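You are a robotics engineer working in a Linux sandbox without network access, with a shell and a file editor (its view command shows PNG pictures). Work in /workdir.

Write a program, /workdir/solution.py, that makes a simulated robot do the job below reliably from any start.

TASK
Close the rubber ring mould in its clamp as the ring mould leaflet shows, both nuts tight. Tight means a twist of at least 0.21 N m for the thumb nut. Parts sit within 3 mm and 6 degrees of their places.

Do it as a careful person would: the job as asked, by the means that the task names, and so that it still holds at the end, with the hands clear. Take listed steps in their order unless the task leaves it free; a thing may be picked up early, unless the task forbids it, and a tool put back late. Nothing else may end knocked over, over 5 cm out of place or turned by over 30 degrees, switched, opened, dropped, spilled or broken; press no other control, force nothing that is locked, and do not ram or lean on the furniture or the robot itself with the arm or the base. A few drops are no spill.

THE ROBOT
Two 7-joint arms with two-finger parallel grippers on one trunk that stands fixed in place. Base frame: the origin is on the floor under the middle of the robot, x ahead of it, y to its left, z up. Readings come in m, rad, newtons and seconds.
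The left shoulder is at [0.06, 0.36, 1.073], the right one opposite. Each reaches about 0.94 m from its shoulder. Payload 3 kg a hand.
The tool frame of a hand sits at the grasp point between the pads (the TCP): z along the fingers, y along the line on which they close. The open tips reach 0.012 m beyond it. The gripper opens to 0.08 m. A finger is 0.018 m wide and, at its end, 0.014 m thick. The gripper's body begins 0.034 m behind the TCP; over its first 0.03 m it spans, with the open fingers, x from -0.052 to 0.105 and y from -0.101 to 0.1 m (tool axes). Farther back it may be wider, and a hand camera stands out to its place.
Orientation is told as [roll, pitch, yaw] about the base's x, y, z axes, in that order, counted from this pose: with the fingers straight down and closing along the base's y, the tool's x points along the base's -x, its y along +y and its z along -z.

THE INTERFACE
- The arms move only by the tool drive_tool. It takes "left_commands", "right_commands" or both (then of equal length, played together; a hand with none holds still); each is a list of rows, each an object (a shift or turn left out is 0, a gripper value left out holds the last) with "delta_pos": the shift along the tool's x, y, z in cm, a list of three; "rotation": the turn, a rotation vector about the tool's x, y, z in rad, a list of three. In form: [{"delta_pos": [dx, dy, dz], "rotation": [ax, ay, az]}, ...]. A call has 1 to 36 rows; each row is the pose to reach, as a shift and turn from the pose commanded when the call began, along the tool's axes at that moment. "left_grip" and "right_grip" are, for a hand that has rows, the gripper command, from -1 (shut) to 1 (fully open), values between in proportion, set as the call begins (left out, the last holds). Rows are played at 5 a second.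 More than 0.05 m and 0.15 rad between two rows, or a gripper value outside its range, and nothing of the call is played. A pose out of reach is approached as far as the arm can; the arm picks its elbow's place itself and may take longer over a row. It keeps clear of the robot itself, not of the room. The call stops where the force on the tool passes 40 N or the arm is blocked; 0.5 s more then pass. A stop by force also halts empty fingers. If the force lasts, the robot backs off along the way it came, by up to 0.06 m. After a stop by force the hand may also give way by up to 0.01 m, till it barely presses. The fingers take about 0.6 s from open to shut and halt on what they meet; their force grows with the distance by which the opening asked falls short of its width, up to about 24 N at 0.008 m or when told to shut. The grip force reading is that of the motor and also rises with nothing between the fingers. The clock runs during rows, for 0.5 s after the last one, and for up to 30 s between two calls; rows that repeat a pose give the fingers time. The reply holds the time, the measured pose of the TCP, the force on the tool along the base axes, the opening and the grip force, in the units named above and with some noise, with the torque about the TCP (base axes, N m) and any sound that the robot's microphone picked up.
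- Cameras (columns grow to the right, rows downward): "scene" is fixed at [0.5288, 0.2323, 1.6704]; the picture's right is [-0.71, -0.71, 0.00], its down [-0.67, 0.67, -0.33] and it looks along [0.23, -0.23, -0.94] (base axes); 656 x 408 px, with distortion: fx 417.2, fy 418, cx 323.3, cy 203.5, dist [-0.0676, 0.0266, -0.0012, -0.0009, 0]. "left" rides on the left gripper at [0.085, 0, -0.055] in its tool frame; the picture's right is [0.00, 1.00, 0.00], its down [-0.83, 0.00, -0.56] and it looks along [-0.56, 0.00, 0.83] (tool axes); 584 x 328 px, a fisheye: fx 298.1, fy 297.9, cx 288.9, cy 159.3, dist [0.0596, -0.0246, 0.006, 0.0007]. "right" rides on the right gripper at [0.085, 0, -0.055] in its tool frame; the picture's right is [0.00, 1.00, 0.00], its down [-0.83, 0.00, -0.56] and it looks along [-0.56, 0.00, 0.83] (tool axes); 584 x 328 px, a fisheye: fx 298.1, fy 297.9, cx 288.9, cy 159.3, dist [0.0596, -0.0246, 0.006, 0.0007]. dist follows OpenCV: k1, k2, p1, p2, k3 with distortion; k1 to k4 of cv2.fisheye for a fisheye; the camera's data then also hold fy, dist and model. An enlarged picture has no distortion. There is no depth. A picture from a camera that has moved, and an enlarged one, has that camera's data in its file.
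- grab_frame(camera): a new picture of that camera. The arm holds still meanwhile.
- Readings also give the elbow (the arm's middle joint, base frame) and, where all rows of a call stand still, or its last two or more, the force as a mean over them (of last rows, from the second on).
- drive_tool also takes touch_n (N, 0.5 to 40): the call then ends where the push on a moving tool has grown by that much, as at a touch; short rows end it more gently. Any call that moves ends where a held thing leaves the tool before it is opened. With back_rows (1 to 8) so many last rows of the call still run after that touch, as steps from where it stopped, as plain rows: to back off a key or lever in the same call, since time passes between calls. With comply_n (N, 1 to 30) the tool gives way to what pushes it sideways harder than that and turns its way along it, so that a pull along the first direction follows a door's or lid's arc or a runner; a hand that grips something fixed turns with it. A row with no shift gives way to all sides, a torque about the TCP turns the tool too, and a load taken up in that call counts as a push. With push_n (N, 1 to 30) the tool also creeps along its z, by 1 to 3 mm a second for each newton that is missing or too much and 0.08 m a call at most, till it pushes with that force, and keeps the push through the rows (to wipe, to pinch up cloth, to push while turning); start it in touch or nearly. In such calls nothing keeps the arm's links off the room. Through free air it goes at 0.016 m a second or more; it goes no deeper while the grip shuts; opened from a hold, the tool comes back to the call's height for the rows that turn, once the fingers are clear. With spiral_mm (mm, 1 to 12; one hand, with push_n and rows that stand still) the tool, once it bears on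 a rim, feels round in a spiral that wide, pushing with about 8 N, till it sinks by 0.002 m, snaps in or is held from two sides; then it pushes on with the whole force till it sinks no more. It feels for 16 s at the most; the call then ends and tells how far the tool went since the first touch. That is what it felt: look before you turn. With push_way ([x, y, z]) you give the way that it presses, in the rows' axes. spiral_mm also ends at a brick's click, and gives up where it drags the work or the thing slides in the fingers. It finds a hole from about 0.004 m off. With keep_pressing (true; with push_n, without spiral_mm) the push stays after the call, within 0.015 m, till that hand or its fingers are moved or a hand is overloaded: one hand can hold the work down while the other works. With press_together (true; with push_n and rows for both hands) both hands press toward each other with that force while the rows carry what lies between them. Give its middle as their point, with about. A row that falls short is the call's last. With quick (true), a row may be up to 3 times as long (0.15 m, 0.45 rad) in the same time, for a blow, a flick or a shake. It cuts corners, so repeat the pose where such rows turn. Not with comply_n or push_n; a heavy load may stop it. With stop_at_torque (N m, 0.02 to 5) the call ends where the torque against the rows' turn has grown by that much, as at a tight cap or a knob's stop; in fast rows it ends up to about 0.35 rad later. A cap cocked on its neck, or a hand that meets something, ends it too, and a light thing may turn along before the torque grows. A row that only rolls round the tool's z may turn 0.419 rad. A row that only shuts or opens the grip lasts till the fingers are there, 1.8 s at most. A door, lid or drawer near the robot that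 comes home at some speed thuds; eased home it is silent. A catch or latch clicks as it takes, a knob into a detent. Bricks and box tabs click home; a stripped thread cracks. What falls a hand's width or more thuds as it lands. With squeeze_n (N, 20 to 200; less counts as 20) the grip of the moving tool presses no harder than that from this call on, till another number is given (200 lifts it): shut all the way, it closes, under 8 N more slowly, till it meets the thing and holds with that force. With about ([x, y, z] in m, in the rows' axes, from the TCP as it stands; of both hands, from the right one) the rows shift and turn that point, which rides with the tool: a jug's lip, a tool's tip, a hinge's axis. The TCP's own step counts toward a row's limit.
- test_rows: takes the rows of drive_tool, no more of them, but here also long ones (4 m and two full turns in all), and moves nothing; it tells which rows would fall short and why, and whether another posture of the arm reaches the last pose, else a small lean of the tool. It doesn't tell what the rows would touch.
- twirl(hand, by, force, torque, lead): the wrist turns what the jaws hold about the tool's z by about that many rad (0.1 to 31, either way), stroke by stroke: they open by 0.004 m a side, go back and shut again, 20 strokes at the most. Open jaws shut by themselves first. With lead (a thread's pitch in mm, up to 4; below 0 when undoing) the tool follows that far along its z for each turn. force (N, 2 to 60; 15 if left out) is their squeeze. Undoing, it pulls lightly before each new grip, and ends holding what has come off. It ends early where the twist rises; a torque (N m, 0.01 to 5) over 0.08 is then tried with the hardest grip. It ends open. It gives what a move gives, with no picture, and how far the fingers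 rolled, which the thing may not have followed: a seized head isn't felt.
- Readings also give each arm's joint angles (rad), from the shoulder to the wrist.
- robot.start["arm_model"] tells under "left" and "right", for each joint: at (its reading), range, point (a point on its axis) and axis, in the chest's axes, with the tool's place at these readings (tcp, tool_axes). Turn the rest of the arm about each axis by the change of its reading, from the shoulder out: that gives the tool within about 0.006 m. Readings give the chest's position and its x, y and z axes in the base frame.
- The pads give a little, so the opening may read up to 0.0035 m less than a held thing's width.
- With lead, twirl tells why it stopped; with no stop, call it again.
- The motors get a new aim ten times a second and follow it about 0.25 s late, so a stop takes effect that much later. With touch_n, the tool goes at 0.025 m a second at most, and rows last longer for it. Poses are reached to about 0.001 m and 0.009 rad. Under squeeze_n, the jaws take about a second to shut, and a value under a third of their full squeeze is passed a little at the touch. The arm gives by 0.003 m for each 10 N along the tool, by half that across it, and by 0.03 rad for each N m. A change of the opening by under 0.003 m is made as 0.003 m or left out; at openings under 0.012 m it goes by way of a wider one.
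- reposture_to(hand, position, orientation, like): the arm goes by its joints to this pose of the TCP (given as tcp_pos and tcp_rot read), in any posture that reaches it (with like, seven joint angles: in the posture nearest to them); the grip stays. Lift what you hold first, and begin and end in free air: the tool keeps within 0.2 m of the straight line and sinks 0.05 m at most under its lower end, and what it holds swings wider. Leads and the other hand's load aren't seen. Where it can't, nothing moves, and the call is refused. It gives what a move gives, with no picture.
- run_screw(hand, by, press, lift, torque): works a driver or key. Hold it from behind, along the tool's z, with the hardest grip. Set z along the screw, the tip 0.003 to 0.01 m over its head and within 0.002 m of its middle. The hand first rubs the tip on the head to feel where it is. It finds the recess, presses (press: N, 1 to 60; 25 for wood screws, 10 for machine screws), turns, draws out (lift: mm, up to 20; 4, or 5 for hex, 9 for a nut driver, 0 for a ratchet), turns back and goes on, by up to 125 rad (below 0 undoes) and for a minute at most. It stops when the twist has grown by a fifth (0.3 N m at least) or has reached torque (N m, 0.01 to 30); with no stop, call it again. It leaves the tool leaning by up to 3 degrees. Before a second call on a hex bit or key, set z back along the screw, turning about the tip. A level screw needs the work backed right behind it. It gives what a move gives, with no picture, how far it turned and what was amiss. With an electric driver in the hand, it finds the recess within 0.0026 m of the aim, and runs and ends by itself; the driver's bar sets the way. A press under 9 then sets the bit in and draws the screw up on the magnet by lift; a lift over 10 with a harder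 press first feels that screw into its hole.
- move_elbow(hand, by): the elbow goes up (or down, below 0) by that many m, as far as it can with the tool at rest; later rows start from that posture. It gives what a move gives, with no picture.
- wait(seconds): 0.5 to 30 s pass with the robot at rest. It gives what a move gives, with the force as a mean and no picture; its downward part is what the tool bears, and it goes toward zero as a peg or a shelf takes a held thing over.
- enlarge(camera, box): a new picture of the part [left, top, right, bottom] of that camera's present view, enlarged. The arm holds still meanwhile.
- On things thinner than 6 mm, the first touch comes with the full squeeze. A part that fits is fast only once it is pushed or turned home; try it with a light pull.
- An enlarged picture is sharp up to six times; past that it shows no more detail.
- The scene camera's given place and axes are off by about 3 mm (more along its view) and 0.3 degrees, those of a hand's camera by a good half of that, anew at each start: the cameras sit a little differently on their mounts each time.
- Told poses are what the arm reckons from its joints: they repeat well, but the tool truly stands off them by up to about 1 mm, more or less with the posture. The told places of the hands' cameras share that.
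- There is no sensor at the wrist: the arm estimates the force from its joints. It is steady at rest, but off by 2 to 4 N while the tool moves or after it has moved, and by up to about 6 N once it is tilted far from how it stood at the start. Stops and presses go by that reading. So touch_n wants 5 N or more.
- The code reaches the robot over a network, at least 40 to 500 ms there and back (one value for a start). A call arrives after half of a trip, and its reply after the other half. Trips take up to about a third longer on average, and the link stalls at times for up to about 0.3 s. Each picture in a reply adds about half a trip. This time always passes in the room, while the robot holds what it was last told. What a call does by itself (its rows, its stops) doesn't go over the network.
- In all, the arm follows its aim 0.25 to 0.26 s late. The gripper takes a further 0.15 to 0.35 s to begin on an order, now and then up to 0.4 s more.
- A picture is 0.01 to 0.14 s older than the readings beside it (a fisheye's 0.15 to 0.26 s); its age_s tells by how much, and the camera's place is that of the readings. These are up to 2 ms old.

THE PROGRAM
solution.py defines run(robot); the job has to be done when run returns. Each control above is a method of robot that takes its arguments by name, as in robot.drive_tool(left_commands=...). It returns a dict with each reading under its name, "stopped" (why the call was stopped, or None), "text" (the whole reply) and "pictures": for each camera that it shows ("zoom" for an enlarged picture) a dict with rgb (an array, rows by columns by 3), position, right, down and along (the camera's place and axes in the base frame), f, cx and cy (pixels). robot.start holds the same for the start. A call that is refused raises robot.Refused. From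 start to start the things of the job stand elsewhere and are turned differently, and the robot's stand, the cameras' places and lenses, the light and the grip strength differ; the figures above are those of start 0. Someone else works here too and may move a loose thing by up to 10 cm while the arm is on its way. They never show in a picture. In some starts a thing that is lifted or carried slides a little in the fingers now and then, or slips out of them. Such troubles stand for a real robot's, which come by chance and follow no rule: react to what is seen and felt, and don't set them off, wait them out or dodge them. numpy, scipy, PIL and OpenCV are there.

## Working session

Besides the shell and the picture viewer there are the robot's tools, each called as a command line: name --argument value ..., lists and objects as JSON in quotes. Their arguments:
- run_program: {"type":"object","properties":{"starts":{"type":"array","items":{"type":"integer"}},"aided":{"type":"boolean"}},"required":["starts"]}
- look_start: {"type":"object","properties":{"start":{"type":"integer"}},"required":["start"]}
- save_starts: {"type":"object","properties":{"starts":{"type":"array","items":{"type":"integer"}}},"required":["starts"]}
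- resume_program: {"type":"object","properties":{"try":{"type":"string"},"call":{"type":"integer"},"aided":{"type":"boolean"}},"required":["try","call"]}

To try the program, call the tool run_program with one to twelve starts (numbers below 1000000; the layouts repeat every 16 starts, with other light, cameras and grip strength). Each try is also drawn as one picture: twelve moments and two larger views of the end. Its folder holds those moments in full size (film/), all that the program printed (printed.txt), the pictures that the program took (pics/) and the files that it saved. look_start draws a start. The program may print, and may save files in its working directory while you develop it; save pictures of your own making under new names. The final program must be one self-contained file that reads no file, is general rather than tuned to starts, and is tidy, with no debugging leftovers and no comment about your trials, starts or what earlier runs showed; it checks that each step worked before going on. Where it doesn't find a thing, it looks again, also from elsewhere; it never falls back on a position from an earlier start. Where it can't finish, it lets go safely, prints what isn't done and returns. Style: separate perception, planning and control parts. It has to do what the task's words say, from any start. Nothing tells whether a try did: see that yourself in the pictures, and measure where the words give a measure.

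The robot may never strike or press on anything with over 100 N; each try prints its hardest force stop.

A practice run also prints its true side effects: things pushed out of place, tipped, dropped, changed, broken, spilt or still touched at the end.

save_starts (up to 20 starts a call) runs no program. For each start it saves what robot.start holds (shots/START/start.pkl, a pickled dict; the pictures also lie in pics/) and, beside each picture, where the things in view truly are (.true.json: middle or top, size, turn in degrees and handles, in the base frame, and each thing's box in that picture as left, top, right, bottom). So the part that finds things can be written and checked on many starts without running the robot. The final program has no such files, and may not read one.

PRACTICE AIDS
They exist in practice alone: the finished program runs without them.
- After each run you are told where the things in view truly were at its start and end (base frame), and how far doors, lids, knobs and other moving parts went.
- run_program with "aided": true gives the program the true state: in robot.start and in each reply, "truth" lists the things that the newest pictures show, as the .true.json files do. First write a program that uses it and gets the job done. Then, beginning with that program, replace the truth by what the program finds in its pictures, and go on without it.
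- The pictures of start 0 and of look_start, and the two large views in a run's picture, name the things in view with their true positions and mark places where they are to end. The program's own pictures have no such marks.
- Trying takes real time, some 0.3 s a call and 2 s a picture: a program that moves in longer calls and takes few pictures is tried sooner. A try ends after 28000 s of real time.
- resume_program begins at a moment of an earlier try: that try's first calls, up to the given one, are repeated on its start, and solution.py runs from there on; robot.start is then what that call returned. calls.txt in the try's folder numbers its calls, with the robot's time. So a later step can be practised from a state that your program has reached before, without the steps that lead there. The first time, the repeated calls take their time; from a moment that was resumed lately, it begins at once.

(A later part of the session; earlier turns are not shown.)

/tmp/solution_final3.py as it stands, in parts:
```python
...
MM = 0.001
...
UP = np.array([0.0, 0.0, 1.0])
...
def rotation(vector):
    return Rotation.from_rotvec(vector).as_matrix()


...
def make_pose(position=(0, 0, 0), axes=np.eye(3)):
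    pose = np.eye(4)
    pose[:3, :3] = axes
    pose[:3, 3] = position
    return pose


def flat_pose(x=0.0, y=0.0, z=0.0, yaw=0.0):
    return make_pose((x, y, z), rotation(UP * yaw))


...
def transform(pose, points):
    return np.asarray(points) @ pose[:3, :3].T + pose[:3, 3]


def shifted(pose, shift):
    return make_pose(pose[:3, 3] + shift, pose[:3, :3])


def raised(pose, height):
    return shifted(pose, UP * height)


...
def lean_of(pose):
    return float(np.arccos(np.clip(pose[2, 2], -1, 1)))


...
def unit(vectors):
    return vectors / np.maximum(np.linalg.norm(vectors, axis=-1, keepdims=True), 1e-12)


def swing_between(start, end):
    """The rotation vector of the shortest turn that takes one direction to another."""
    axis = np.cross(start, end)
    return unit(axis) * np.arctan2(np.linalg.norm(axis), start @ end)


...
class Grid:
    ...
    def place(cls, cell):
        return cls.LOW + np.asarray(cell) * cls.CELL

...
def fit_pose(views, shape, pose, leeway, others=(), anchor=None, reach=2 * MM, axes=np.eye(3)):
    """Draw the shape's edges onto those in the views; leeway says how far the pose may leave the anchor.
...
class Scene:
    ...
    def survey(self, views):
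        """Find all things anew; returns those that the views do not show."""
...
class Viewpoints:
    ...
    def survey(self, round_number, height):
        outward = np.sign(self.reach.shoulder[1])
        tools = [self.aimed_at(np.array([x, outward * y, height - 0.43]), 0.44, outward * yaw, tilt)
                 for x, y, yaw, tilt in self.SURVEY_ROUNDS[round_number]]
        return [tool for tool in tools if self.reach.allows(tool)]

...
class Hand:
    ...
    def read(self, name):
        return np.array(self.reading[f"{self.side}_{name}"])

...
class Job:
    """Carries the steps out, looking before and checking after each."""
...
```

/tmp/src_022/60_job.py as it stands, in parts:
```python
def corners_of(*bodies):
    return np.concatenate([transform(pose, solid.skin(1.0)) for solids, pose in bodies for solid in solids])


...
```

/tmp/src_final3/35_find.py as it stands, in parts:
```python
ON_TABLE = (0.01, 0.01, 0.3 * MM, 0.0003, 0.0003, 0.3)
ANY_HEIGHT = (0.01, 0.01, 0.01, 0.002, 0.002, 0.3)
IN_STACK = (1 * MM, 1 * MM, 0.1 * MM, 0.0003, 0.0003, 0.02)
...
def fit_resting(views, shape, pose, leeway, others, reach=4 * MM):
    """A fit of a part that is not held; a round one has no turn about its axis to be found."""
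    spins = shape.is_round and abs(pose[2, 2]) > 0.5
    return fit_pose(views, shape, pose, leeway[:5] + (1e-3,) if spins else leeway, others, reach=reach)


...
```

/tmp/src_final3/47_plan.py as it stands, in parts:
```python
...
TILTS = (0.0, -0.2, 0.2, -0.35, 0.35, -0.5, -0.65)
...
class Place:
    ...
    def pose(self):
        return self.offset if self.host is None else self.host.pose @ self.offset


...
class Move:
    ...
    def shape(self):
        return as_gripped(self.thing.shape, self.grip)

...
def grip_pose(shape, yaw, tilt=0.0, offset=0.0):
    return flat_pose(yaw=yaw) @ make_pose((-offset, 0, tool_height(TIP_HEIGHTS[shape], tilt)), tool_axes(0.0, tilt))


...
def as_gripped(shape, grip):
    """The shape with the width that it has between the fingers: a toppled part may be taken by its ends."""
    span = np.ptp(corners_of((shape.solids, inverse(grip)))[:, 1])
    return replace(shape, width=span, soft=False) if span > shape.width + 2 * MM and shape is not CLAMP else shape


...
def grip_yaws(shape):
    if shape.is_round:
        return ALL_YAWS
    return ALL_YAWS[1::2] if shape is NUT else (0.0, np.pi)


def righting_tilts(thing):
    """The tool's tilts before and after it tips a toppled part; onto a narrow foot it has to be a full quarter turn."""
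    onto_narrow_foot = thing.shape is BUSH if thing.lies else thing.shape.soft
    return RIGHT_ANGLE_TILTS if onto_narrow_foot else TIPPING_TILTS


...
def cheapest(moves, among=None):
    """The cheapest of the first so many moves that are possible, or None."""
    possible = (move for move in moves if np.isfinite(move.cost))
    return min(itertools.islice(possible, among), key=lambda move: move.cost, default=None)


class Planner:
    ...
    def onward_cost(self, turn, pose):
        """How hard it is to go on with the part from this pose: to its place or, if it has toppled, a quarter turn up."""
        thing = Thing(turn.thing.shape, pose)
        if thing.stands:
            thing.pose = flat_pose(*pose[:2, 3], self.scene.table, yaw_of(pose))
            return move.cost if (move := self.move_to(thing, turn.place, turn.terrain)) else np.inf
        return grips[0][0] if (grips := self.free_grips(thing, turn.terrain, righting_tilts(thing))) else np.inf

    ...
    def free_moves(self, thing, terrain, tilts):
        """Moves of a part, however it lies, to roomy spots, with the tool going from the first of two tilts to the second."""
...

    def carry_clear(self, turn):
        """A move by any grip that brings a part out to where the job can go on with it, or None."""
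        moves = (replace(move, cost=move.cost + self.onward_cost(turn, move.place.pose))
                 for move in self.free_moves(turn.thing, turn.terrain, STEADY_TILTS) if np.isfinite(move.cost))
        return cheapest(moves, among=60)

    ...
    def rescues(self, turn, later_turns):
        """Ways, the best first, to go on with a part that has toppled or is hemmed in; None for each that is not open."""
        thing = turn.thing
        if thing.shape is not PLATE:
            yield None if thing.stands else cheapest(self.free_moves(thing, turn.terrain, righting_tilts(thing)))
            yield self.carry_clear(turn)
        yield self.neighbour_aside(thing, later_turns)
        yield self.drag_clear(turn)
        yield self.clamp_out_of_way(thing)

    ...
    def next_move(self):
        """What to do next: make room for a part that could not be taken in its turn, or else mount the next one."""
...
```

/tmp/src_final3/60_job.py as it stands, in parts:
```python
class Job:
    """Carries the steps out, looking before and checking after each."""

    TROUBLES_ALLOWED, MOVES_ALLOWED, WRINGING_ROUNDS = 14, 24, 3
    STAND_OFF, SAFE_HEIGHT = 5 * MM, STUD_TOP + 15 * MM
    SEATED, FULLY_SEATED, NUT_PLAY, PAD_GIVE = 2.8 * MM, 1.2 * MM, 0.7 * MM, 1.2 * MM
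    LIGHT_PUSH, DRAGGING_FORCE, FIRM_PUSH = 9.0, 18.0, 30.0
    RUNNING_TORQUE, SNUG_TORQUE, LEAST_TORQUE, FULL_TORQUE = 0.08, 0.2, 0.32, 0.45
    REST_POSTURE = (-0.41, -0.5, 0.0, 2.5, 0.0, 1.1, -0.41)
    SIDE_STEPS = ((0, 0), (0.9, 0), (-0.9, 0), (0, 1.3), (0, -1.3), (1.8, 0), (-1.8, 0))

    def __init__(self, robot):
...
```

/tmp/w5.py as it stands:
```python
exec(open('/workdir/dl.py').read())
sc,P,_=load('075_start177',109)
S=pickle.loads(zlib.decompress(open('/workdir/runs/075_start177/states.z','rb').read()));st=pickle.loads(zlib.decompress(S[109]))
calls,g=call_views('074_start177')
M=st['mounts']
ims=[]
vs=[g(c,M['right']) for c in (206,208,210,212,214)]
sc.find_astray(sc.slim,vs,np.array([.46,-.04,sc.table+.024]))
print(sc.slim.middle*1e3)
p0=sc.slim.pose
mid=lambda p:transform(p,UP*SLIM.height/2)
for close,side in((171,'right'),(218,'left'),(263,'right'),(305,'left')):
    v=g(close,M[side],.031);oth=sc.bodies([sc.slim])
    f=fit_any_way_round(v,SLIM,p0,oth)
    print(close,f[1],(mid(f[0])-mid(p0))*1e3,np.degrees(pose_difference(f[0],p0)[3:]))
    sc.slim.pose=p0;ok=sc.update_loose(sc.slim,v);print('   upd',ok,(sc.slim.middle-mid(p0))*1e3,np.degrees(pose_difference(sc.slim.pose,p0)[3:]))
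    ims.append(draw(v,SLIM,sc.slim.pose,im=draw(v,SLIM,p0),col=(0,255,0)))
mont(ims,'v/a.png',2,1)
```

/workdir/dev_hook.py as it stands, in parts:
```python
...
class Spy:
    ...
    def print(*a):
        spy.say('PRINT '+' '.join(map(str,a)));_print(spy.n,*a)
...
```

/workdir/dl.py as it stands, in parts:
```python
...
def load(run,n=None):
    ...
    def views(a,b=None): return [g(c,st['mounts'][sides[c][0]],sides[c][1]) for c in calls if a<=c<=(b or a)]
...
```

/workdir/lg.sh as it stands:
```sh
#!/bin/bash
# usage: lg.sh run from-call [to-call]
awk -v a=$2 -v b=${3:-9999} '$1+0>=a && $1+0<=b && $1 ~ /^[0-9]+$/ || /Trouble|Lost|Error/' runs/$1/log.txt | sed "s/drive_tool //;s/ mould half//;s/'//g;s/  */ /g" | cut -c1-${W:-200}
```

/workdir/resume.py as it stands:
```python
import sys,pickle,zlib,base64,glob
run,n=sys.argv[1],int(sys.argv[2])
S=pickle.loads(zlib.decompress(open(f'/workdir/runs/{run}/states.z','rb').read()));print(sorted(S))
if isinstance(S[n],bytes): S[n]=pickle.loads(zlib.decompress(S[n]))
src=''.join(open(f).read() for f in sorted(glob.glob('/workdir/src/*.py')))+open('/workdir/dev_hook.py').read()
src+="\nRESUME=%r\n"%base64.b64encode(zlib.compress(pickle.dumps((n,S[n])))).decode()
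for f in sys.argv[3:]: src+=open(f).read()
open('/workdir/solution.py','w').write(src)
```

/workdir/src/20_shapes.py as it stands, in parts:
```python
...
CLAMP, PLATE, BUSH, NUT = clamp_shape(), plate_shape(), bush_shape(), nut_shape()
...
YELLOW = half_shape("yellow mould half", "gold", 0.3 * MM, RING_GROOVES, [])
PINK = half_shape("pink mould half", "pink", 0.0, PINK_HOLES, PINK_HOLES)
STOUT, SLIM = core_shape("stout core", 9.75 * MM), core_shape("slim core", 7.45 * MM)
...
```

View /workdir/v/a.png

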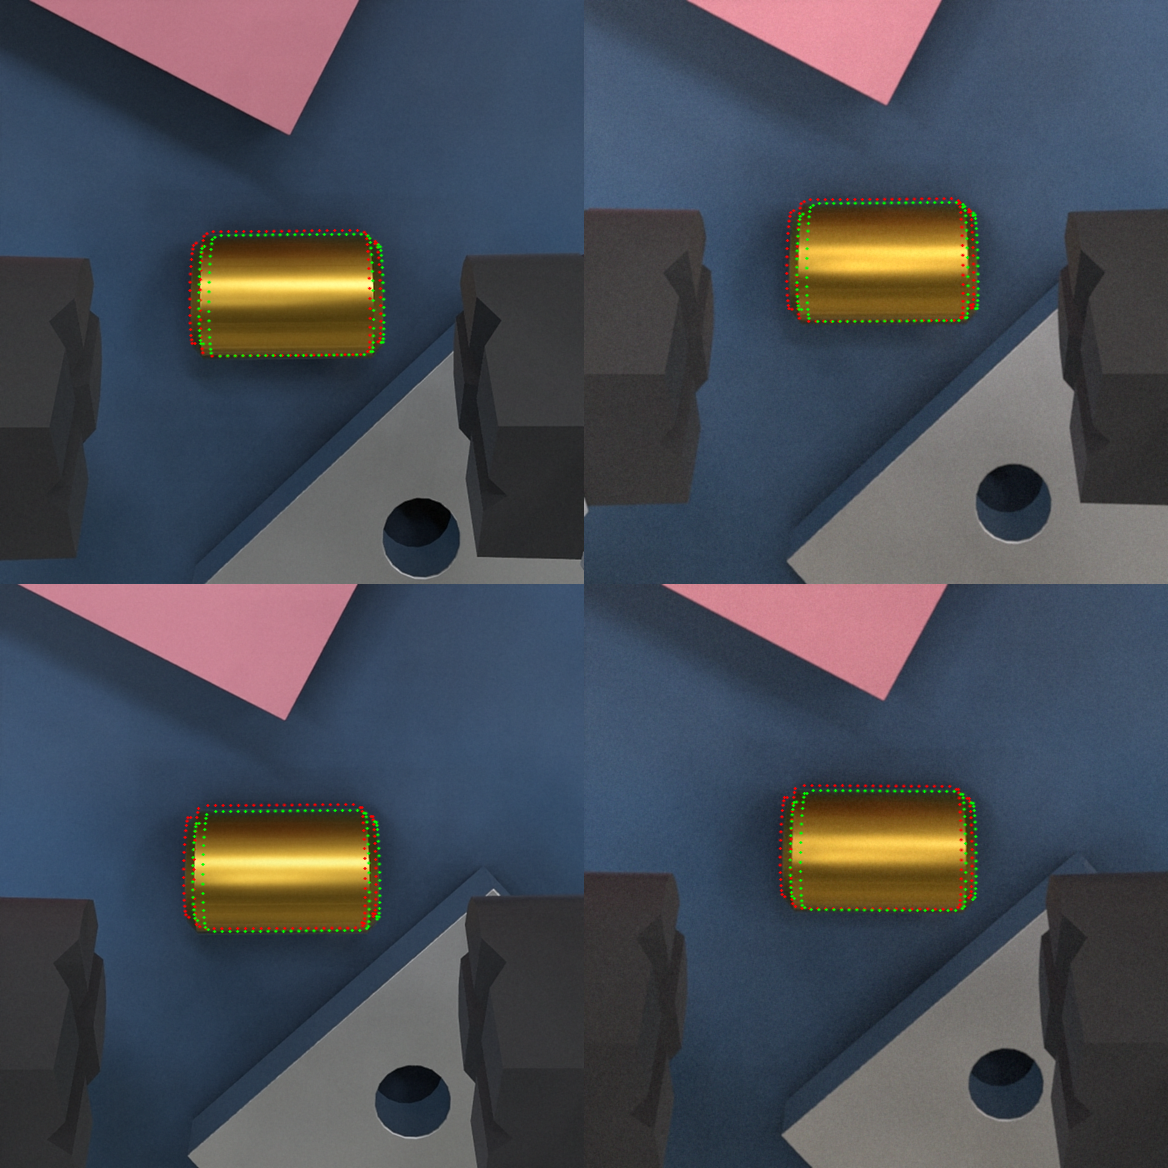

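```bash
cd /workdir && python - <<'E'
import re
def sub(f,a,b):
    s=open(f).read();assert s.count(a)==1,(f,a,s.count(a));open(f,'w').write(s.replace(a,b))
sub('src/35_find.py','''    """A fit of a part that is not held; a round one has no turn about its axis to be found."""
    spins = shape.is_round and abs(pose[2, 2]) > 0.5
    return fit_pose(views, shape, pose, leeway[:5] + (1e-3,) if spins else leeway, others, reach=reach)
''','''    """A fit of a part that is not held; a round one shows no turn about its axis and, lying, little of its height."""
    if shape.is_round and abs(pose[2, 2]) > 0.5:
        leeway = leeway[:5] + (1e-3,)
    elif shape.is_round and leeway is ON_TABLE:
        leeway = ROLLING
    return fit_pose(views, shape, pose, leeway, others, reach=reach)
''')
sub('src/35_find.py','''ANY_HEIGHT = (0.01''','''ROLLING = (0.01, 0.01, 0.03 * MM, 0.0003, 0.0003, 0.3)
ANY_HEIGHT = (0.01''')
sub('src/47_plan.py','if span > shape.width + 2 * MM and shape is not CLAMP','if abs(span - shape.width) > 2 * MM and shape is not CLAMP')
sub('src/47_plan.py','''    def carry_clear(self, turn):''','''    def tip_up(self, turn):
        """A move that tips a toppled part a quarter turn up, if possible where it is easy to go on with; or None."""
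        moves = sorted(self.free_moves(turn.thing, turn.terrain, righting_tilts(turn.thing)), key=lambda move: move.cost)[:300]
        handy = (move for move in moves if move.cost < moves[0].cost + 2 and self.onward_cost(turn, move.place.pose) < 2.5)
        return next(handy, cheapest(moves))

    def carry_clear(self, turn):''')
sub('src/47_plan.py','cheapest(self.free_moves(thing, turn.terrain, righting_tilts(thing)))\n','self.tip_up(turn)\n')
sub('src/60_job.py','WRINGING_ROUNDS = 14, 24, 3','WRINGING_ROUNDS = 20, 24, 3')
E
python /tmp/w5.py; cat > /tmp/w6.py <<'E'
exec(open('/workdir/dl.py').read())
sc,P,_=load('075_start177',209)
p1,p2,poses,sc.clutter,sc.bare=pickle.load(open('/tmp/nut177.pkl','rb'))
for t,p in zip([sc.clamp]+sc.parts,poses): t.pose=p
nut=[n for n in sc.nuts if n not in sc.mounted][0]
def settle(shape,pose):
    ax=pose[:3,2];goal=unit(ax*(1,1,0)) if abs(ax[2])<.5 else UP*np.sign(ax[2])
    mid=transform(pose,UP*shape.height/2)
    p=make_pose(mid,rotation(swing_between(ax,goal))@pose[:3,:3])@flat_pose(z=-shape.height/2)
    return raised(p,sc.table-corners_of((shape.solids,p))[:,2].min())
for p in(p1,p2):
    nut.pose=p
    for k in range(5):
        t=time.time();m=P.next_move()
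        print(type(m).__name__,m.side,round(m.cost,1),[((x[:3,3]*1e3).round(),round(np.pi-lean_of(x),2)) for x in m.tools],round(m.shape.width,4),round(np.degrees(lean_of(m.place.pose))),round(time.time()-t,1))
        if m.place.host: break
        nut.pose=settle(NUT,m.place.pose)
    print()
for sh in (YELLOW,PINK,PLATE,STOUT,SLIM,NUT,BUSH,CLAMP):
    print(sh.name,{as_gripped(sh,grip_pose(sh,y,t)) is sh for y in grip_yaws(sh) for t in TILTS})
E
python /tmp/w6.py
```

```text
[454.25 -32.49 747.33]
171 0.45945945382118225 [-0.13  0.1   0.03] [-0.   -0.   -0.55]
   upd False [0. 0. 0.] [0. 0. 0.]
218 0.4521739184856415 [-0.13  0.43  0.01] [-0.   -0.    2.07]
   upd False [0. 0. 0.] [0. 0. 0.]
263 0.3873034417629242 [0.09 0.51 0.03] [-0.   -0.    1.12]
   upd False [0. 0. 0.] [0. 0. 0.]
305 0.5176407694816589 [-0.09  0.34  0.02] [-0.   -0.    0.08]
   upd False [0. 0. 0.] [0. 0. 0.]
Move right 1.7 [(array([539.,  22., 757.]), 0.87), (array([474.,   9., 767.]), 0.51)] 0.029 101 0.7
Move left 1.9 [(array([481.,  16., 757.]), 0.51), (array([474.,   9., 757.]), 0.87)] 0.029 11 0.5
Move left 0.0 [(array([476.,  10., 756.]), 0.0), (array([594.,  21., 816.]), 0.0)] 0.029 0 0.1

Move right 0.5 [(array([476.,  19., 754.]), 0.0), (array([474.,  26., 755.]), 0.0)] 0.015 90 0.3
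Move right 1.4 [(array([476.,  24., 757.]), 0.51), (array([468.,  31., 757.]), 0.87)] 0.029 11 0.5
Move left 0.0 [(array([469.,  29., 756.]), 0.0), (array([594.,  21., 816.]), 0.0)] 0.029 0 0.1

yellow mould half {True}
pink mould half {True}
pressure plate {True}
stout core {True}
slim core {True}
thumb nut {True}
sprue bush {True}
clamp {True}
```

```bash
cd /workdir && python - <<'E'
def sub(f,a,b):
    s=open(f).read();assert s.count(a)==1,(f,a,s.count(a));open(f,'w').write(s.replace(a,b))
sub('src/35_find.py','''    """A fit of a part that is not held; a round one shows no turn about its axis and, lying, little of its height."""
    if shape.is_round and abs(pose[2, 2]) > 0.5:
        leeway = leeway[:5] + (1e-3,)
    elif shape.is_round and leeway is ON_TABLE:
        leeway = ROLLING
    return fit_pose(views, shape, pose, leeway, others, reach=reach)
''','''    """A fit of a part that is not held.

    A round one has no turn about its axis to be found. Lying, it looks too small, so it is drawn back to its height.
    """
    spins = shape.is_round and abs(pose[2, 2]) > 0.5
    fitted, support = fit_pose(views, shape, pose, leeway[:5] + (1e-3,) if spins else leeway, others, reach=reach)
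    if shape.is_round and not spins and leeway is ON_TABLE:
        sight = transform(fitted, UP * shape.height / 2) - views[0].eye
        fitted = shifted(fitted, sight * (pose[2, 3] - fitted[2, 3]) / sight[2])
    return fitted, support
''')
sub('src/35_find.py','''ROLLING = (0.01, 0.01, 0.03 * MM, 0.0003, 0.0003, 0.3)
''','')
E
python /tmp/w5.py
cat > /tmp/ex_survey.py <<'E'

def experiment(job,spy):
    job.survey();job.run()
CAP=2000
E
python resume.py 075_start177 209 /tmp/ex_survey.py; sed -n '408,420p' runs/074_start177/calls.txt
```

```text
[454.25 -32.49 747.33]
171 0.780452311038971 [-0.32  0.7  -0.  ] [ 0.    0.   -0.06]
   upd True [-0.32  0.7  -0.  ] [ 0.    0.   -0.06]
218 0.7085156440734863 [-0.43  0.83 -0.  ] [ 0.    0.   -0.05]
   upd True [-0.43  0.83 -0.  ] [ 0.    0.   -0.05]
263 0.7261626124382019 [-0.12  0.95 -0.  ] [0.   0.   0.16]
   upd True [-0.12  0.95 -0.  ] [0.   0.   0.16]
305 0.7367098927497864 [-0.28  0.9  -0.  ] [ 0.    0.   -0.02]
   upd True [-0.28  0.9  -0.  ] [ 0.    0.   -0.02]
[36, 46, 60, 90, 109, 130, 148, 164, 167, 181, 191, 209, 227, 237, 251, 257, 270, 283, 296, 309, 322, 335, 347, 361]
408 921.4 s drive_tool
409 925.5 s drive_tool
410 925.6 s enlarge
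411 927.1 s drive_tool
412 928.9 s drive_tool
413 930.2 s drive_tool
414 931.6 s drive_tool
415 933.7 s drive_tool
416 935.4 s drive_tool
417 936.7 s drive_tool
418 941.1 s drive_tool
419 944.4 s drive_tool
420 944.5 s enlarge
```

```bash
cd /workdir && cat > /tmp/ex_survey.py <<'E'

def experiment(job,spy):
    def stop(self): raise KeyboardInterrupt('enough')
    Job.fasten=stop
    job.survey();job.run()
CAP=2000
E
python resume.py 075_start177 209 /tmp/ex_survey.py >/dev/null
```

```text
(no output)
```

resume_program --try "074_start177" --call 419 --aided true

```text
start 177: the program ran to its end; ended at 3451 s after 948 calls; force stops 0; side effects: none; picture: runs/076_start177/film.png
truly, at the start (base frame, m): mould clamp middle [0.663, 0.028, 0.776], turned 5.0 degrees; yellow mould half middle [0.503, 0.28, 0.748], turned 40.0 degrees; pink mould half middle [0.424, -0.088, 0.748], turned 105.0 degrees; pressure plate middle [0.469, 0.056, 0.744], turned -95.0 degrees; slim brass core middle [0.504, -0.087, 0.751], turned -56.0 degrees; stout brass core middle [0.625, 0.294, 0.751], turned 83.0 degrees; brass sprue bush middle [0.638, -0.107, 0.757], turned 61.0 degrees; thumb nut middle [0.513, 0.183, 0.747], turned -101.0 degrees; thumb nut middle [0.566, -0.069, 0.747], turned -145.0 degrees; bush block middle [0.67, 0.19, 0.75], turned -90.0 degrees; orange case middle [0.62, 0.355, 0.749], turned -82.0 degrees; black case middle [0.53, 0.36, 0.749], turned -94.0 degrees; white card box right side middle [0.568, 0.442, 0.741], turned to 0.0 degrees (shut 90.0, open 0.0); white card box right back ear middle [0.651, 0.442, 0.741], turned to 0.0 degrees (shut 90.0, open 0.0); ring mould leaflet middle [0.906, 0.15, 0.873],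 turned -97.0 degrees; white card box right front ear middle [0.483, 0.442, 0.741], turned to -0.0 degrees (shut 90.0, open 0.0)
truly, at the end (base frame, m): mould clamp middle [0.65, 0.027, 0.776], turned 5.0 degrees; yellow mould half middle [0.651, 0.026, 0.76], turned 5.0 degrees; pink mould half middle [0.651, 0.027, 0.776], turned 4.0 degrees; pressure plate middle [0.651, 0.026, 0.788], turned -175.0 degrees; slim brass core middle [0.634, 0.025, 0.771], turned 151.0 degrees; stout brass core middle [0.667, 0.028, 0.771], turned 83.0 degrees; brass sprue bush middle [0.638, -0.107, 0.757], turned 61.0 degrees; thumb nut middle [0.706, 0.031, 0.807], turned -107.0 degrees; thumb nut middle [0.477, 0.013, 0.754], turned -44.0 degrees; white card box inner wall middle [0.436, 0.55, 0.741], turned to 0.0 degrees (shut 90.0, open 0.0); white card box wall top middle [0.46, 0.55, 0.741], turned to -0.0 degrees (shut 90.0, open 0.0); white card box front wall middle [0.485, 0.55, 0.741], turned to -0.0 degrees (shut 90.0, open 0.0); white card box right front ear middle [0.483, 0.442, 0.741], turned to -0.0 degrees (shut 90.0, open 0.0); white card box left front ear middle [0.483, 0.658, 0.741], turned to -0.0 degrees (shut 90.0, open 0.0); black case middle [0.53, 0.36, 0.749], turned -94.0 degrees; white card box middle [0.568, 0.55, 0.741], turned -90.0 degrees
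truly, parts that move: white card box right side turns from 90 (shut) to 0 (open) degrees: 0 at the start, 0 to 0 on the way, 0 at the end; white card box right back ear turns from 90 (shut) to 0 (open) degrees: 0 at the start, 0 to 0 on the way, 0 at the end; white card box right front ear turns from 90 (shut) to 0 (open) degrees: -0 at the start, -0 to -0 on the way, -0 at the end; white card box inner wall turns from 90 (shut) to 0 (open) degrees: 0 at the start, 0 to 0 on the way, 0 at the end; white card box wall top turns from 90 (shut) to 0 (open) degrees: -0 at the start, -0 to -0 on the way, -0 at the end; white card box front wall turns from 90 (shut) to 0 (open) degrees: -0 at the start, -0 to -0 on the way, -0 at the end; white card box left front ear turns from 90 (shut) to 0 (open) degrees: -0 at the start, -0 to -0 on the way, -0 at the end; white card box right lid wing turns from 90 (shut) to 0 (open) degrees: 0 at the start, 0 to 0 on the way, 0 at the end
223 Set back: the thumb nut is not where it was.
267 Set back: the right arm does not get out of the way.
273 Set back: the right arm does not get out of the way.
328 Set back: the thumb nut was not found.
379 Set back: the thumb nut was not found.
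430 Set back: the thumb nut was not found.
482 Set back: the thumb nut was not found.
534 Set back: the thumb nut was not found.
585 Set back: the thumb nut was not found.
637 Set back: the thumb nut was not found.
688 Set back: the thumb nut was not found.
739 Set back: the thumb nut was not found.
790 Set back: the thumb nut was not found.
841 Set back: the thumb nut was not found.
898 Set back: the fingers came down on something at the clamp.
950 Set back: the thumb nut was not found.
1001 Set back: the thumb nut was not found.
1053 Set back: the thumb nut was not found.
1104 Set back: the thumb nut was not found.
1155 Set back: the thumb nut was not found.
1157 Not done: the thumb nut is not in its place; the sprue bush is not in its place; the nuts are not tight.
```

```bash
cd /workdir; W=260 ./lg.sh 076_start177 200 335 | grep -v "^[0-9]* [0-9]* [lr] n=.*| *$" | cut -c1-330; W=220 ./lg.sh 076_start177 236 275
```

```text
219 963 survey -> []
221 971 fit pressure plate v1 sup=0.97 d=[ 0.2 0.4 -0.1] r=[ 0. -0. -0.2] err=[-0.7 0.7 0.1] 0.4
221 971 fit clamp v1 sup=0.82 d=[ 0.1 0.7 -0. ] r=[ 0. 0. -0.3] err=[-0.2 -0.3 0.3] -0.1
221 971 fit clamp v1 sup=0.98 d=[-0. 0.4 -0.1] r=[0. 0. 0.2] err=[-0.2 0.1 0.2] 0.0
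221 971 fit pressure plate v1 sup=1.00 d=[ 0. -0.2 -0. ] r=[0. 0. 0.1] err=[-0.8 0.7 0.2] 0.4
221 971 fit thumb nut v1 sup=0.12 d=[ 0. 0. -0.5] r=[-0. 0. 2.6] err=[45. -0.8 59.5] 13.7
221 971 NUT ok=False play=7.31 [(press, [0.784, 0.792], 0, -175.0), (thumb, [0.799, 0.814], 0, -107.0)]
221 971 INPLACE thumb nut False mounted=False [(-0.5, 0, 0.12), (-0.5, 0, 0.12)]
221 971 carry_out thumb nut left cost=2.0 host=clamp tilt=[0.0, 0.0]
223 978 fit thumb nut v1 sup=0.44 d=[0.4 0.7 0.5] r=[-0. -0. -0.] err=[-0.3 0.7 1.1] 4.0
223 978 fit thumb nut v1 sup=0.42 d=[0.3 0.6 0.3] r=[-0. -0. -0.] err=[-0.5 0.7 1. ] -11.0
223 978 fit thumb nut v1 sup=0.17 d=[ 1.4 1.4 -1.5] r=[ 8.2 -48.7 0.4] err=[-4.6 1.1 -3. ] -1.3
223 978 PRINT Set back: the thumb nut is not where it was.
227 989 reposture_to l n=0 {hand: left, position: [0.3799, 0.5, 1.073], orientation: [0.0, 0.0, 0.0], like: [-0.41, -0.5, 0.0, 2.5, 0.0, 1.1, -0.41]} p=[ 379.4 499.8 1073. ] F=[ 0.3 1.2 -0.1] Mz=0.11 w=80.0/0 j3=0.11 j7=-0.47 ez=1.38 | 
236 1004 survey -> []
238 1013 fit pressure plate v1 sup=1.00 d=[0.4 0.4 0. ] r=[ 0. -0. -0.1] err=[-0.5 0.5 0.3] 0.4
238 1013 fit clamp v1 sup=0.93 d=[ 0.4 0.4 -0.1] r=[ 0. 0. -0.1] err=[ 0.1 -0.2 0.2] 0.0
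238 1013 fit clamp v1 sup=0.97 d=[-0. -0. -0.] r=[ 0. 0. -0.] err=[ 0.1 -0.2 0.2] 0.0
238 1013 fit pressure plate v1 sup=1.00 d=[ 0. -0. 0.] r=[-0. -0. -0.] err=[-0.5 0.5 0.3] 0.4
238 1013 fit thumb nut v1 sup=0.13 d=[ 0. 0. -0.6] r=[0. 0. 5.9] err=[45.3 -1.1 59.4] -13.1
238 1013 NUT ok=False play=7.28 [(press, [0.784, 0.792], 0, -175.0), (thumb, [0.799, 0.814], 0, -107.0)]
238 1013 INPLACE thumb nut False mounted=False [(-0.6, 0, 0.13), (-0.6, 0, 0.13)]
248 1035 ASTRAY thumb nut v5 spot=[548.1 22.9] True mid=[548.6 23.5 747.6] lean=180 roll=0 err=[-0.4 0.5 0.6] -1.5 [([0.706, 0.031, 0.807], 0), ([0.549, 0.023, 0.747], 180)]
248 1035 fit thumb nut v5 sup=0.88 d=[ 0. 0. -0.] r=[ 0. -0. 1.7] err=[-0.4 0.5 0.6] 0.2
248 1035 carry_out thumb nut right cost=1.7 host=None tilt=[0.87, 0.51]
251 1053 fit thumb nut v1 sup=0.81 d=[-0.3 -0.4 0.8] r=[-0. -0. 1.7] err=[-0.7 0.2 1.4] 0.2
251 1053 fit thumb nut v1 sup=0.83 d=[-0.3 -0.4 0.7] r=[ -0. -0. -13.3] err=[-0.7 0.2 1.4] 0.2
254 1058 line_up 
257 1065 fit thumb nut v1 sup=0.74 d=[ 0.9 -0.5 -1.7] r=[-0.3 0.4 -0. ] err=[-0.9 -1.3 0.6] -3.8
257 1065 fit thumb nut v1 sup=0.74 d=[ 0.8 -0.6 1.3] r=[-0.3 0.4 -0. ] err=[-0.9 -1.4 0.6] -3.7
257 1065 fit thumb nut v1 sup=0.14 d=[ 5.4 6.3 -1.4] r=[-5.2 5.3 0. ] err=[ 3.5 5.4 -6.1] 13.0
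257 1065 fit thumb nut v1 sup=0.19 d=[-7. -6.4 1.3] r=[ 5.8 -5.9 -0. ] err=[-8.6 -7.1 7.7] -6.5
257 1065 fit thumb nut v1 sup=0.11 d=[ 1.6 1.5 -0.9] r=[ 6.8 -6.9 -0. ] err=[-0.1 0.8 -6.3] -1.2
257 1065 fit thumb nut v1 sup=0.07 d=[ 3.3 5. -2.2] r=[ 2.2 -2.3 -0. ] err=[ 1.6 4.3 -11.5] 6.3
257 1065 fit thumb nut v1 sup=0.79 d=[ 0.9 -0.5 -1.7] r=[ 5.5 -5.5 -0.1] err=[-0.9 -1.3 0.5] -4.5
257 1065 MEAS slid=[ 0.9 -0.5 -1.7] off=[ 0. -0.2 14.2] r=[-0.1 0.5 -0.4]
257 1065 push_home 
259 1069 r n=4 {touch_n: 7.0} p=[472.6 9.6 767.9] F=[0.6 2.4 2.6] Mz=0.02 w=26.7/26 j3=2.77 j7=0.56 ez=1.27 | stopped in row 4 (right hand): TOUCH
259 1069 let_go 
262 1074 r n=18 {right_grip: 1.0} p=[ 432.8 -202.5 920.2] F=[0.3 0.1 2.8] Mz=0.07 w=79.8/0 j3=1.86 j7=2.06 ez=1.37 | right hand out of reach, approached as far as the arm can: row 7 (row 7: joint 6, 7 at its end (1 is at the shoulder); short by 0.007 m and 0.0
263 1076 r n=16 {right_grip: 1.0} p=[ 430.8 -211.9 922.9] F=[0.1 1.4 1.8] Mz=0.08 w=79.8/0 j3=1.81 j7=2.08 ez=1.37 | right hand out of reach, approached as far as the arm can: row 2 (row 2: joint 6, 7 at its end (1 is at the shoulder); short by 0.019 m and 0.0
264 1076 r n=15 {right_grip: 1.0} p=[ 428.7 -221.6 925.4] F=[0.4 0.4 1.9] Mz=0.13 w=79.8/0 j3=1.77 j7=2.09 ez=1.38 | right hand out of reach, approached as far as the arm can: row 2 (row 2: joint 6, 7 at its end (1 is at the shoulder); short by 0.02 m and 0.03
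265 1078 r n=14 {} p=[ 427.9 -222.2 928.8] F=[0.9 1.4 2.1] Mz=0.08 w=79.8/0 j3=1.73 j7=2.09 ez=1.38 | right hand out of reach, approached as far as the arm can: row 2 (row 2: joint 6, 7 at its end (1 is at the shoulder); short by 0.011 m and 0.0 rad)
266 1078 r n=9 {} p=[ 427.6 -221.9 931.4] F=[1.7 0.5 1.5] Mz=0.07 w=79.8/0 j3=1.70 j7=2.09 ez=1.38 | right hand out of reach, approached as far as the arm can: row 1 (row 1: joint 6, 7 at its end (1 is at the shoulder); short by 0.007 m and 0.0 rad)
267 1079 r n=9 {} p=[ 427.7 -222.4 933.8] F=[ 0.3 -0.1 0.7] Mz=0.03 w=79.8/0 j3=1.66 j7=2.09 ez=1.38 | right hand out of reach, approached as far as the arm can: row 1 (row 1: joint 6, 7 at its end (1 is at the shoulder); short by 0.007 m and 0.0 rad)
267 1079 PRINT Set back: the right arm does not get out of the way.
268 1080 r n=12 {right_grip: 1.0} p=[ 426.7 -228.5 935.4] F=[-0.3 0.4 0.6] Mz=0.21 w=79.8/0 j3=1.61 j7=2.09 ez=1.38 | right hand out of reach, approached as far as the arm can: row 1 (row 1: joint 6, 7 at its end (1 is at the shoulder); short by 0.007 m and 0.
269 1081 r n=15 {right_grip: 1.0} p=[ 424.2 -236.6 937.6] F=[1.9 0.6 0.7] Mz=0.14 w=79.8/0 j3=1.55 j7=2.09 ez=1.38 | right hand out of reach, approached as far as the arm can: row 2 (row 2: joint 6, 7 at its end (1 is at the shoulder); short by 0.019 m and 0.0
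270 1082 r n=14 {right_grip: 1.0} p=[ 423. -241.5 938.6] F=[ 2.2 0.9 -0.1] Mz=0.09 w=79.8/0 j3=1.51 j7=2.09 ez=1.38 | right hand out of reach, approached as far as the arm can: row 1 (row 1: joint 6, 7 at its end (1 is at the shoulder); short by 0.005 m and 0.
271 1083 r n=13 {} p=[ 422.9 -242.2 942. ] F=[2.7 0. 2.1] Mz=0.17 w=79.8/0 j3=1.46 j7=2.09 ez=1.38 | right hand out of reach, approached as far as the arm can: row 2 (row 2: joint 6, 7 at its end (1 is at the shoulder); short by 0.012 m and 0.0 rad)
272 1084 r n=9 {} p=[ 422.7 -241.8 943.7] F=[ 2.9 -0.4 1.5] Mz=0.14 w=79.8/0 j3=1.44 j7=2.09 ez=1.38 | right hand out of reach, approached as far as the arm can: row 1 (row 1: joint 6, 7 at its end (1 is at the shoulder); short by 0.007 m and 0.0 rad)
273 1085 r n=9 {} p=[ 422.1 -242.3 946.2] F=[2. 1.8 0.3] Mz=0.11 w=79.8/0 j3=1.38 j7=2.08 ez=1.39 | right hand out of reach, approached as far as the arm can: row 1 (row 1: joint 6, 7 at its end (1 is at the shoulder); short by 0.006 m and 0.0 rad)
273 1085 PRINT Set back: the right arm does not get out of the way.
274 1085 r n=11 {right_grip: 1.0} p=[ 420.7 -249.4 947.1] F=[ 1.7 -0.5 1.1] Mz=0.13 w=79.8/0 j3=1.34 j7=2.06 ez=1.39 | right hand out of reach, approached as far as the arm can: row 1 (row 1: joint 6, 7 at its end (1 is at the shoulder); short by 0.008 m and 0
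275 1086 r n=14 {right_grip: 1.0} p=[ 419.9 -253.7 947.8] F=[1.6 0.8 1.5] Mz=0.08 w=79.8/0 j3=1.31 j7=2.05 ez=1.39 | right hand out of reach, approached as far as the arm can: row 1 (row 1: joint 6, 7 at its end (1 is at the shoulder); short by 0.005 m and 0.0
276 1087 r n=14 {right_grip: 1.0} p=[ 418.9 -257.8 948.7] F=[1.1 1.8 1.3] Mz=0.03 w=79.8/0 j3=1.27 j7=2.07 ez=1.39 | right hand out of reach, approached as far as the arm can: row 1 (row 1: joint 6, 7 at its end (1 is at the shoulder); short by 0.005 m and 0.0
277 1088 r n=13 {} p=[ 419.3 -257.9 952.2] F=[ 0.4 1.3 -0.2] Mz=-0.06 w=79.8/0 j3=1.23 j7=2.06 ez=1.39 | right hand out of reach, approached as far as the arm can: row 2 (row 2: joint 6, 7 at its end (1 is at the shoulder); short by 0.011 m and 0.0 rad)
278 1089 r n=9 {} p=[ 418.2 -258.3 954. ] F=[ 2. 0.2 -0.4] Mz=0.05 w=79.8/0 j3=1.16 j7=2.07 ez=1.39 | right hand out of reach, approached as far as the arm can: row 1 (row 1: joint 6, 7 at its end (1 is at the shoulder); short by 0.005 m and 0.0 rad)
279 1090 r n=8 {} p=[ 418.2 -258.8 956.6] F=[-0.4 1. 0. ] Mz=-0.07 w=79.8/0 j3=1.15 j7=2.07 ez=1.39 | right hand out of reach, approached as far as the arm can: row 1 (row 1: joint 6, 7 at its end (1 is at the shoulder); short by 0.008 m and 0.0 rad)
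280 1094 reposture_to r n=0 {hand: right, position: [0.3799, -0.5, 1.073], orientation: [0.0, 0.0, 0.0], like: [-0.41, -0.5, 0.0, 2.5, 0.0, 1.1, -0.41]} p=[ 379.5 -499.8 1072.6] F=[1. 1. 2.] Mz=0.00 w=79.8/0 j3=0.10 j7=-0.47 ez=1.38 | 
289 1110 survey -> [thumb nut]
303 1145 survey -> [thumb nut]
305 1158 fit pressure plate v1 sup=1.00 d=[ 0.2 0.5 -0. ] r=[ 0. -0. -0.1] err=[-0.8 0.6 0.3] 0.4
305 1158 fit clamp v1 sup=0.94 d=[ 0.2 0.5 -0.1] r=[ 0. 0. -0.1] err=[-0.2 -0. 0.1] 0.0
305 1158 fit clamp v1 sup=0.97 d=[ 0. -0. 0.] r=[ 0. 0. -0.] err=[-0.2 -0. 0.1] 0.0
305 1158 fit pressure plate v1 sup=1.00 d=[-0. -0. 0.] r=[-0. -0. -0.] err=[-0.8 0.6 0.2] 0.4
305 1158 fit thumb nut v1 sup=0.14 d=[ 0.1 0.1 -0.7] r=[ 0. 0. -7.6] err=[-111.9 -8.9 -0.7] 14.5
305 1158 NUT ok=False play=7.24 [(press, [0.784, 0.792], 0, -175.0), (thumb, [0.799, 0.814], 0, -107.0)]
305 1158 INPLACE thumb nut False mounted=False [(-0.7, 0, 0.14), (-0.7, 0, 0.14)]
316 1181 ASTRAY thumb nut v5 spot=[ 427.7 -222.4] False [([0.706, 0.031, 0.807], 0), ([0.477, 0.013, 0.754], 90)]
318 1194 reposture_to r n=0 {hand: right, position: [0.3799, -0.5, 1.073], orientation: [0.0, 0.0, 0.0], like: [-0.41, -0.5, 0.0, 2.5, 0.0, 1.1, -0.41]} p=[ 379.5 -499.8 1073.3] F=[2. 2.8 2.4] Mz=0.07 w=79.8/0 j3=0.10 j7=-0.47 ez=1.38 | 
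328 1216 ASTRAY thumb nut v5 spot=[649.8 27. ] False [([0.706, 0.031, 0.807], 0), ([0.477, 0.013, 0.754], 90)]
328 1216 PRINT Set back: the thumb nut was not found.
330 1228 reposture_to l n=0 {hand: left, position: [0.3799, 0.5, 1.073], orientation: [0.0, 0.0, 0.0], like: [-0.41, -0.5, 0.0, 2.5, 0.0, 1.1, -0.41]} p=[ 380.2 500. 1073.1] F=[0.4 1. 0.2] Mz=0.21 w=80.0/0 j3=0.10 j7=-0.48 ez=1.38 | 
236 1004 survey -> []
237 1013 l n=10 {left_grip: 1.0} p=[556.3 44. 914.1] F=[0.3 0.2 0. ] Mz=0.05 w=80.0/0 j3=0.68 j7=0.27 ez=1.34 | 
238 1013 fit pressure plate v1 sup=1.00 d=[0.4 0.4 0. ] r=[ 0. -0. -0.1] err=[-0.5 0.5 0.3] 0.4
238 1013 fit clamp v1 sup=0.93 d=[ 0.4 0.4 -0.1] r=[ 0. 0. -0.1] err=[ 0.1 -0.2 0.2] 0.0
238 1013 fit clamp v1 sup=0.97 d=[-0. -0. -0.] r=[ 0. 0. -0.] err=[ 0.1 -0.2 0.2] 0.0
238 1013 fit pressure plate v1 sup=1.00 d=[ 0. -0. 0.] r=[-0. -0. -0.] err=[-0.5 0.5 0.3] 0.4
238 1013 fit thumb nut v1 sup=0.13 d=[ 0. 0. -0.6] r=[0. 0. 5.9] err=[45.3 -1.1 59.4] -13.1
238 1013 NUT ok=False play=7.28 [(press, [0.784, 0.792], 0, -175.0), (thumb, [0.799, 0.814], 0, -107.0)]
238 1013 INPLACE thumb nut False mounted=False [(-0.6, 0, 0.13), (-0.6, 0, 0.13)]
239 1020 l n=31 {left_grip: 1.0} p=[589.9 -3.1 907.7] F=[1. 0.7 1.1] Mz=-0.02 w=80.0/0 j3=1.09 j7=-2.60 ez=1.25 | 
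241 1025 l n=17 {left_grip: 1.0} p=[574.5 64.1 908.1] F=[ 1. 0.3 -0.8] Mz=0.14 w=80.0/0 j3=0.94 j7=-1.24 ez=1.31 | 
243 1028 l n=12 {left_grip: 1.0} p=[549.8 12.1 964.5] F=[-0.6 1.7 -0.2] Mz=0.14 w=80.0/0 j3=0.71 j7=-0.38 ez=1.30 | 
245 1031 l n=12 {left_grip: 1.0} p=[507.8 50.2 907.3] F=[ 1.1 1.1 -0.8] Mz=-0.03 w=80.0/0 j3=0.75 j7=0.21 ez=1.35 | 
247 1035 l n=17 {left_grip: 1.0} p=[519.2 -16.3 907.4] F=[ 0. 0.9 -1. ] Mz=0.19 w=80.0/0 j3=0.45 j7=1.77 ez=1.34 | 
248 1035 ASTRAY thumb nut v5 spot=[548.1 22.9] True mid=[548.6 23.5 747.6] lean=180 roll=0 err=[-0.4 0.5 0.6] -1.5 [([0.706, 0.031, 0.807], 0), ([0.549, 0.023, 0.747], 180)]
248 1035 fit thumb nut v5 sup=0.88 d=[ 0. 0. -0.] r=[ 0. -0. 1.7] err=[-0.4 0.5 0.6] 0.2
248 1035 carry_out thumb nut right cost=1.7 host=None tilt=[0.87, 0.51]
249 1045 l n=18 {left_grip: 1.0} p=[ 379. 499.6 1073.5] F=[ 0.5 1.2 -1.2] Mz=-0.06 w=80.0/0 j3=-0.18 j7=-0.30 ez=1.37 | 
250 1053 r n=33 {right_grip: -0.07} p=[540.3 22.2 802.3] F=[ 2. -0.5 3.3] Mz=0.18 w=36.6/0 j3=2.05 j7=-1.52 ez=1.16 | 
251 1053 fit thumb nut v1 sup=0.81 d=[-0.3 -0.4 0.8] r=[-0. -0. 1.7] err=[-0.7 0.2 1.4] 0.2
251 1053 fit thumb nut v1 sup=0.83 d=[-0.3 -0.4 0.7] r=[ -0. -0. -13.3] err=[-0.7 0.2 1.4] 0.2
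252 1054 r n=4 {} p=[539. 21.1 778. ] F=[2.4 0. 4.9] Mz=-0.06 w=36.6/0 j3=2.09 j7=-1.55 ez=1.13 | 
253 1056 r n=7 {touch_n: 7.0} p=[538.9 22.5 757.8] F=[0.4 1.4 2.8] Mz=-0.11 w=36.6/0 j3=2.12 j7=-1.53 ez=1.11 | 
254 1058 r n=1 {right_grip: -1.0} p=[538.9 22.6 757.9] F=[0.4 1.6 3. ] Mz=-0.11 w=26.7/26 j3=2.12 j7=-1.53 ez=1.11 | 
254 1058 line_up 
255 1059 r n=4 {} p=[538.6 22.3 773. ] F=[ 1.6 -0.1 2.3] Mz=-0.03 w=26.7/27 j3=2.10 j7=-1.54 ez=1.13 | 
256 1065 r n=28 {} p=[472.9 8.9 782.3] F=[-1.3 2.2 0.4] Mz=-0.14 w=26.7/26 j3=2.79 j7=0.57 ez=1.28 | 
257 1065 fit thumb nut v1 sup=0.74 d=[ 0.9 -0.5 -1.7] r=[-0.3 0.4 -0. ] err=[-0.9 -1.3 0.6] -3.8
257 1065 fit thumb nut v1 sup=0.74 d=[ 0.8 -0.6 1.3] r=[-0.3 0.4 -0. ] err=[-0.9 -1.4 0.6] -3.7
257 1065 fit thumb nut v1 sup=0.14 d=[ 5.4 6.3 -1.4] r=[-5.2 5.3 0. ] err=[ 3.5 5.4 -6.1] 13.0
257 1065 fit thumb nut v1 sup=0.19 d=[-7. -6.4 1.3] r=[ 5.8 -5.9 -0. ] err=[-8.6 -7.1 7.7] -6.5
257 1065 fit thumb nut v1 sup=0.11 d=[ 1.6 1.5 -0.9] r=[ 6.8 -6.9 -0. ] err=[-0.1 0.8 -6.3] -1.2
257 1065 fit thumb nut v1 sup=0.07 d=[ 3.3 5. -2.2] r=[ 2.2 -2.3 -0. ] err=[ 1.6 4.3 -11.5] 6.3
257 1065 fit thumb nut v1 sup=0.79 d=[ 0.9 -0.5 -1.7] r=[ 5.5 -5.5 -0.1] err=[-0.9 -1.3 0.5] -4.5
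257 1065 MEAS slid=[ 0.9 -0.5 -1.7] off=[ 0. -0.2 14.2] r=[-0.1 0.5 -0.4]
257 1065 push_home 
258 1067 r n=3 {} p=[473.6 8.6 772.4] F=[-0.8 0.9 2.9] Mz=-0.03 w=26.7/26 j3=2.78 j7=0.56 ez=1.27 | 
259 1069 r n=4 {touch_n: 7.0} p=[472.6 9.6 767.9] F=[0.6 2.4 2.6] Mz=0.02 w=26.7/26 j3=2.77 j7=0.56 ez=1.27 | stopped in row 4 (right hand): TOUCH
259 1069 let_go 
260 1070 r n=1 {right_grip: -0.07} p=[472.6 9.5 767.9] F=[0.5 2.3 2.1] Mz=0.02 w=36.7/0 j3=2.77 j7=0.56 ez=1.27 | 
261 1072 r n=8 {} p=[473. 9.3 812.8] F=[-0.7 0.2 1.2] Mz=-0.05 w=36.7/0 j3=2.75 j7=0.67 ez=1.30 | 
262 1074 r n=18 {right_grip: 1.0} p=[ 432.8 -202.5 920.2] F=[0.3 0.1 2.8] Mz=0.07 w=79.8/0 j3=1.86 j7=2.06 ez=1.37 | right hand out of reach, approached as far as the arm can: row 7 (row 7: joint 6, 7 at its end (1 is at
263 1076 r n=16 {right_grip: 1.0} p=[ 430.8 -211.9 922.9] F=[0.1 1.4 1.8] Mz=0.08 w=79.8/0 j3=1.81 j7=2.08 ez=1.37 | right hand out of reach, approached as far as the arm can: row 2 (row 2: joint 6, 7 at its end (1 is at
264 1076 r n=15 {right_grip: 1.0} p=[ 428.7 -221.6 925.4] F=[0.4 0.4 1.9] Mz=0.13 w=79.8/0 j3=1.77 j7=2.09 ez=1.38 | right hand out of reach, approached as far as the arm can: row 2 (row 2: joint 6, 7 at its end (1 is at
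265 1078 r n=14 {} p=[ 427.9 -222.2 928.8] F=[0.9 1.4 2.1] Mz=0.08 w=79.8/0 j3=1.73 j7=2.09 ez=1.38 | right hand out of reach, approached as far as the arm can: row 2 (row 2: joint 6, 7 at its end (1 is at the shoulder);
266 1078 r n=9 {} p=[ 427.6 -221.9 931.4] F=[1.7 0.5 1.5] Mz=0.07 w=79.8/0 j3=1.70 j7=2.09 ez=1.38 | right hand out of reach, approached as far as the arm can: row 1 (row 1: joint 6, 7 at its end (1 is at the shoulder); 
267 1079 r n=9 {} p=[ 427.7 -222.4 933.8] F=[ 0.3 -0.1 0.7] Mz=0.03 w=79.8/0 j3=1.66 j7=2.09 ez=1.38 | right hand out of reach, approached as far as the arm can: row 1 (row 1: joint 6, 7 at its end (1 is at the shoulder)
267 1079 PRINT Set back: the right arm does not get out of the way.
268 1080 r n=12 {right_grip: 1.0} p=[ 426.7 -228.5 935.4] F=[-0.3 0.4 0.6] Mz=0.21 w=79.8/0 j3=1.61 j7=2.09 ez=1.38 | right hand out of reach, approached as far as the arm can: row 1 (row 1: joint 6, 7 at its end (1 is a
269 1081 r n=15 {right_grip: 1.0} p=[ 424.2 -236.6 937.6] F=[1.9 0.6 0.7] Mz=0.14 w=79.8/0 j3=1.55 j7=2.09 ez=1.38 | right hand out of reach, approached as far as the arm can: row 2 (row 2: joint 6, 7 at its end (1 is at
270 1082 r n=14 {right_grip: 1.0} p=[ 423. -241.5 938.6] F=[ 2.2 0.9 -0.1] Mz=0.09 w=79.8/0 j3=1.51 j7=2.09 ez=1.38 | right hand out of reach, approached as far as the arm can: row 1 (row 1: joint 6, 7 at its end (1 is a
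271 1083 r n=13 {} p=[ 422.9 -242.2 942. ] F=[2.7 0. 2.1] Mz=0.17 w=79.8/0 j3=1.46 j7=2.09 ez=1.38 | right hand out of reach, approached as far as the arm can: row 2 (row 2: joint 6, 7 at its end (1 is at the shoulder); 
272 1084 r n=9 {} p=[ 422.7 -241.8 943.7] F=[ 2.9 -0.4 1.5] Mz=0.14 w=79.8/0 j3=1.44 j7=2.09 ez=1.38 | right hand out of reach, approached as far as the arm can: row 1 (row 1: joint 6, 7 at its end (1 is at the shoulder)
273 1085 r n=9 {} p=[ 422.1 -242.3 946.2] F=[2. 1.8 0.3] Mz=0.11 w=79.8/0 j3=1.38 j7=2.08 ez=1.39 | right hand out of reach, approached as far as the arm can: row 1 (row 1: joint 6, 7 at its end (1 is at the shoulder); s
273 1085 PRINT Set back: the right arm does not get out of the way.
274 1085 r n=11 {right_grip: 1.0} p=[ 420.7 -249.4 947.1] F=[ 1.7 -0.5 1.1] Mz=0.13 w=79.8/0 j3=1.34 j7=2.06 ez=1.39 | right hand out of reach, approached as far as the arm can: row 1 (row 1: joint 6, 7 at its end (1 is 
275 1086 r n=14 {right_grip: 1.0} p=[ 419.9 -253.7 947.8] F=[1.6 0.8 1.5] Mz=0.08 w=79.8/0 j3=1.31 j7=2.05 ez=1.39 | right hand out of reach, approached as far as the arm can: row 1 (row 1: joint 6, 7 at its end (1 is at
```

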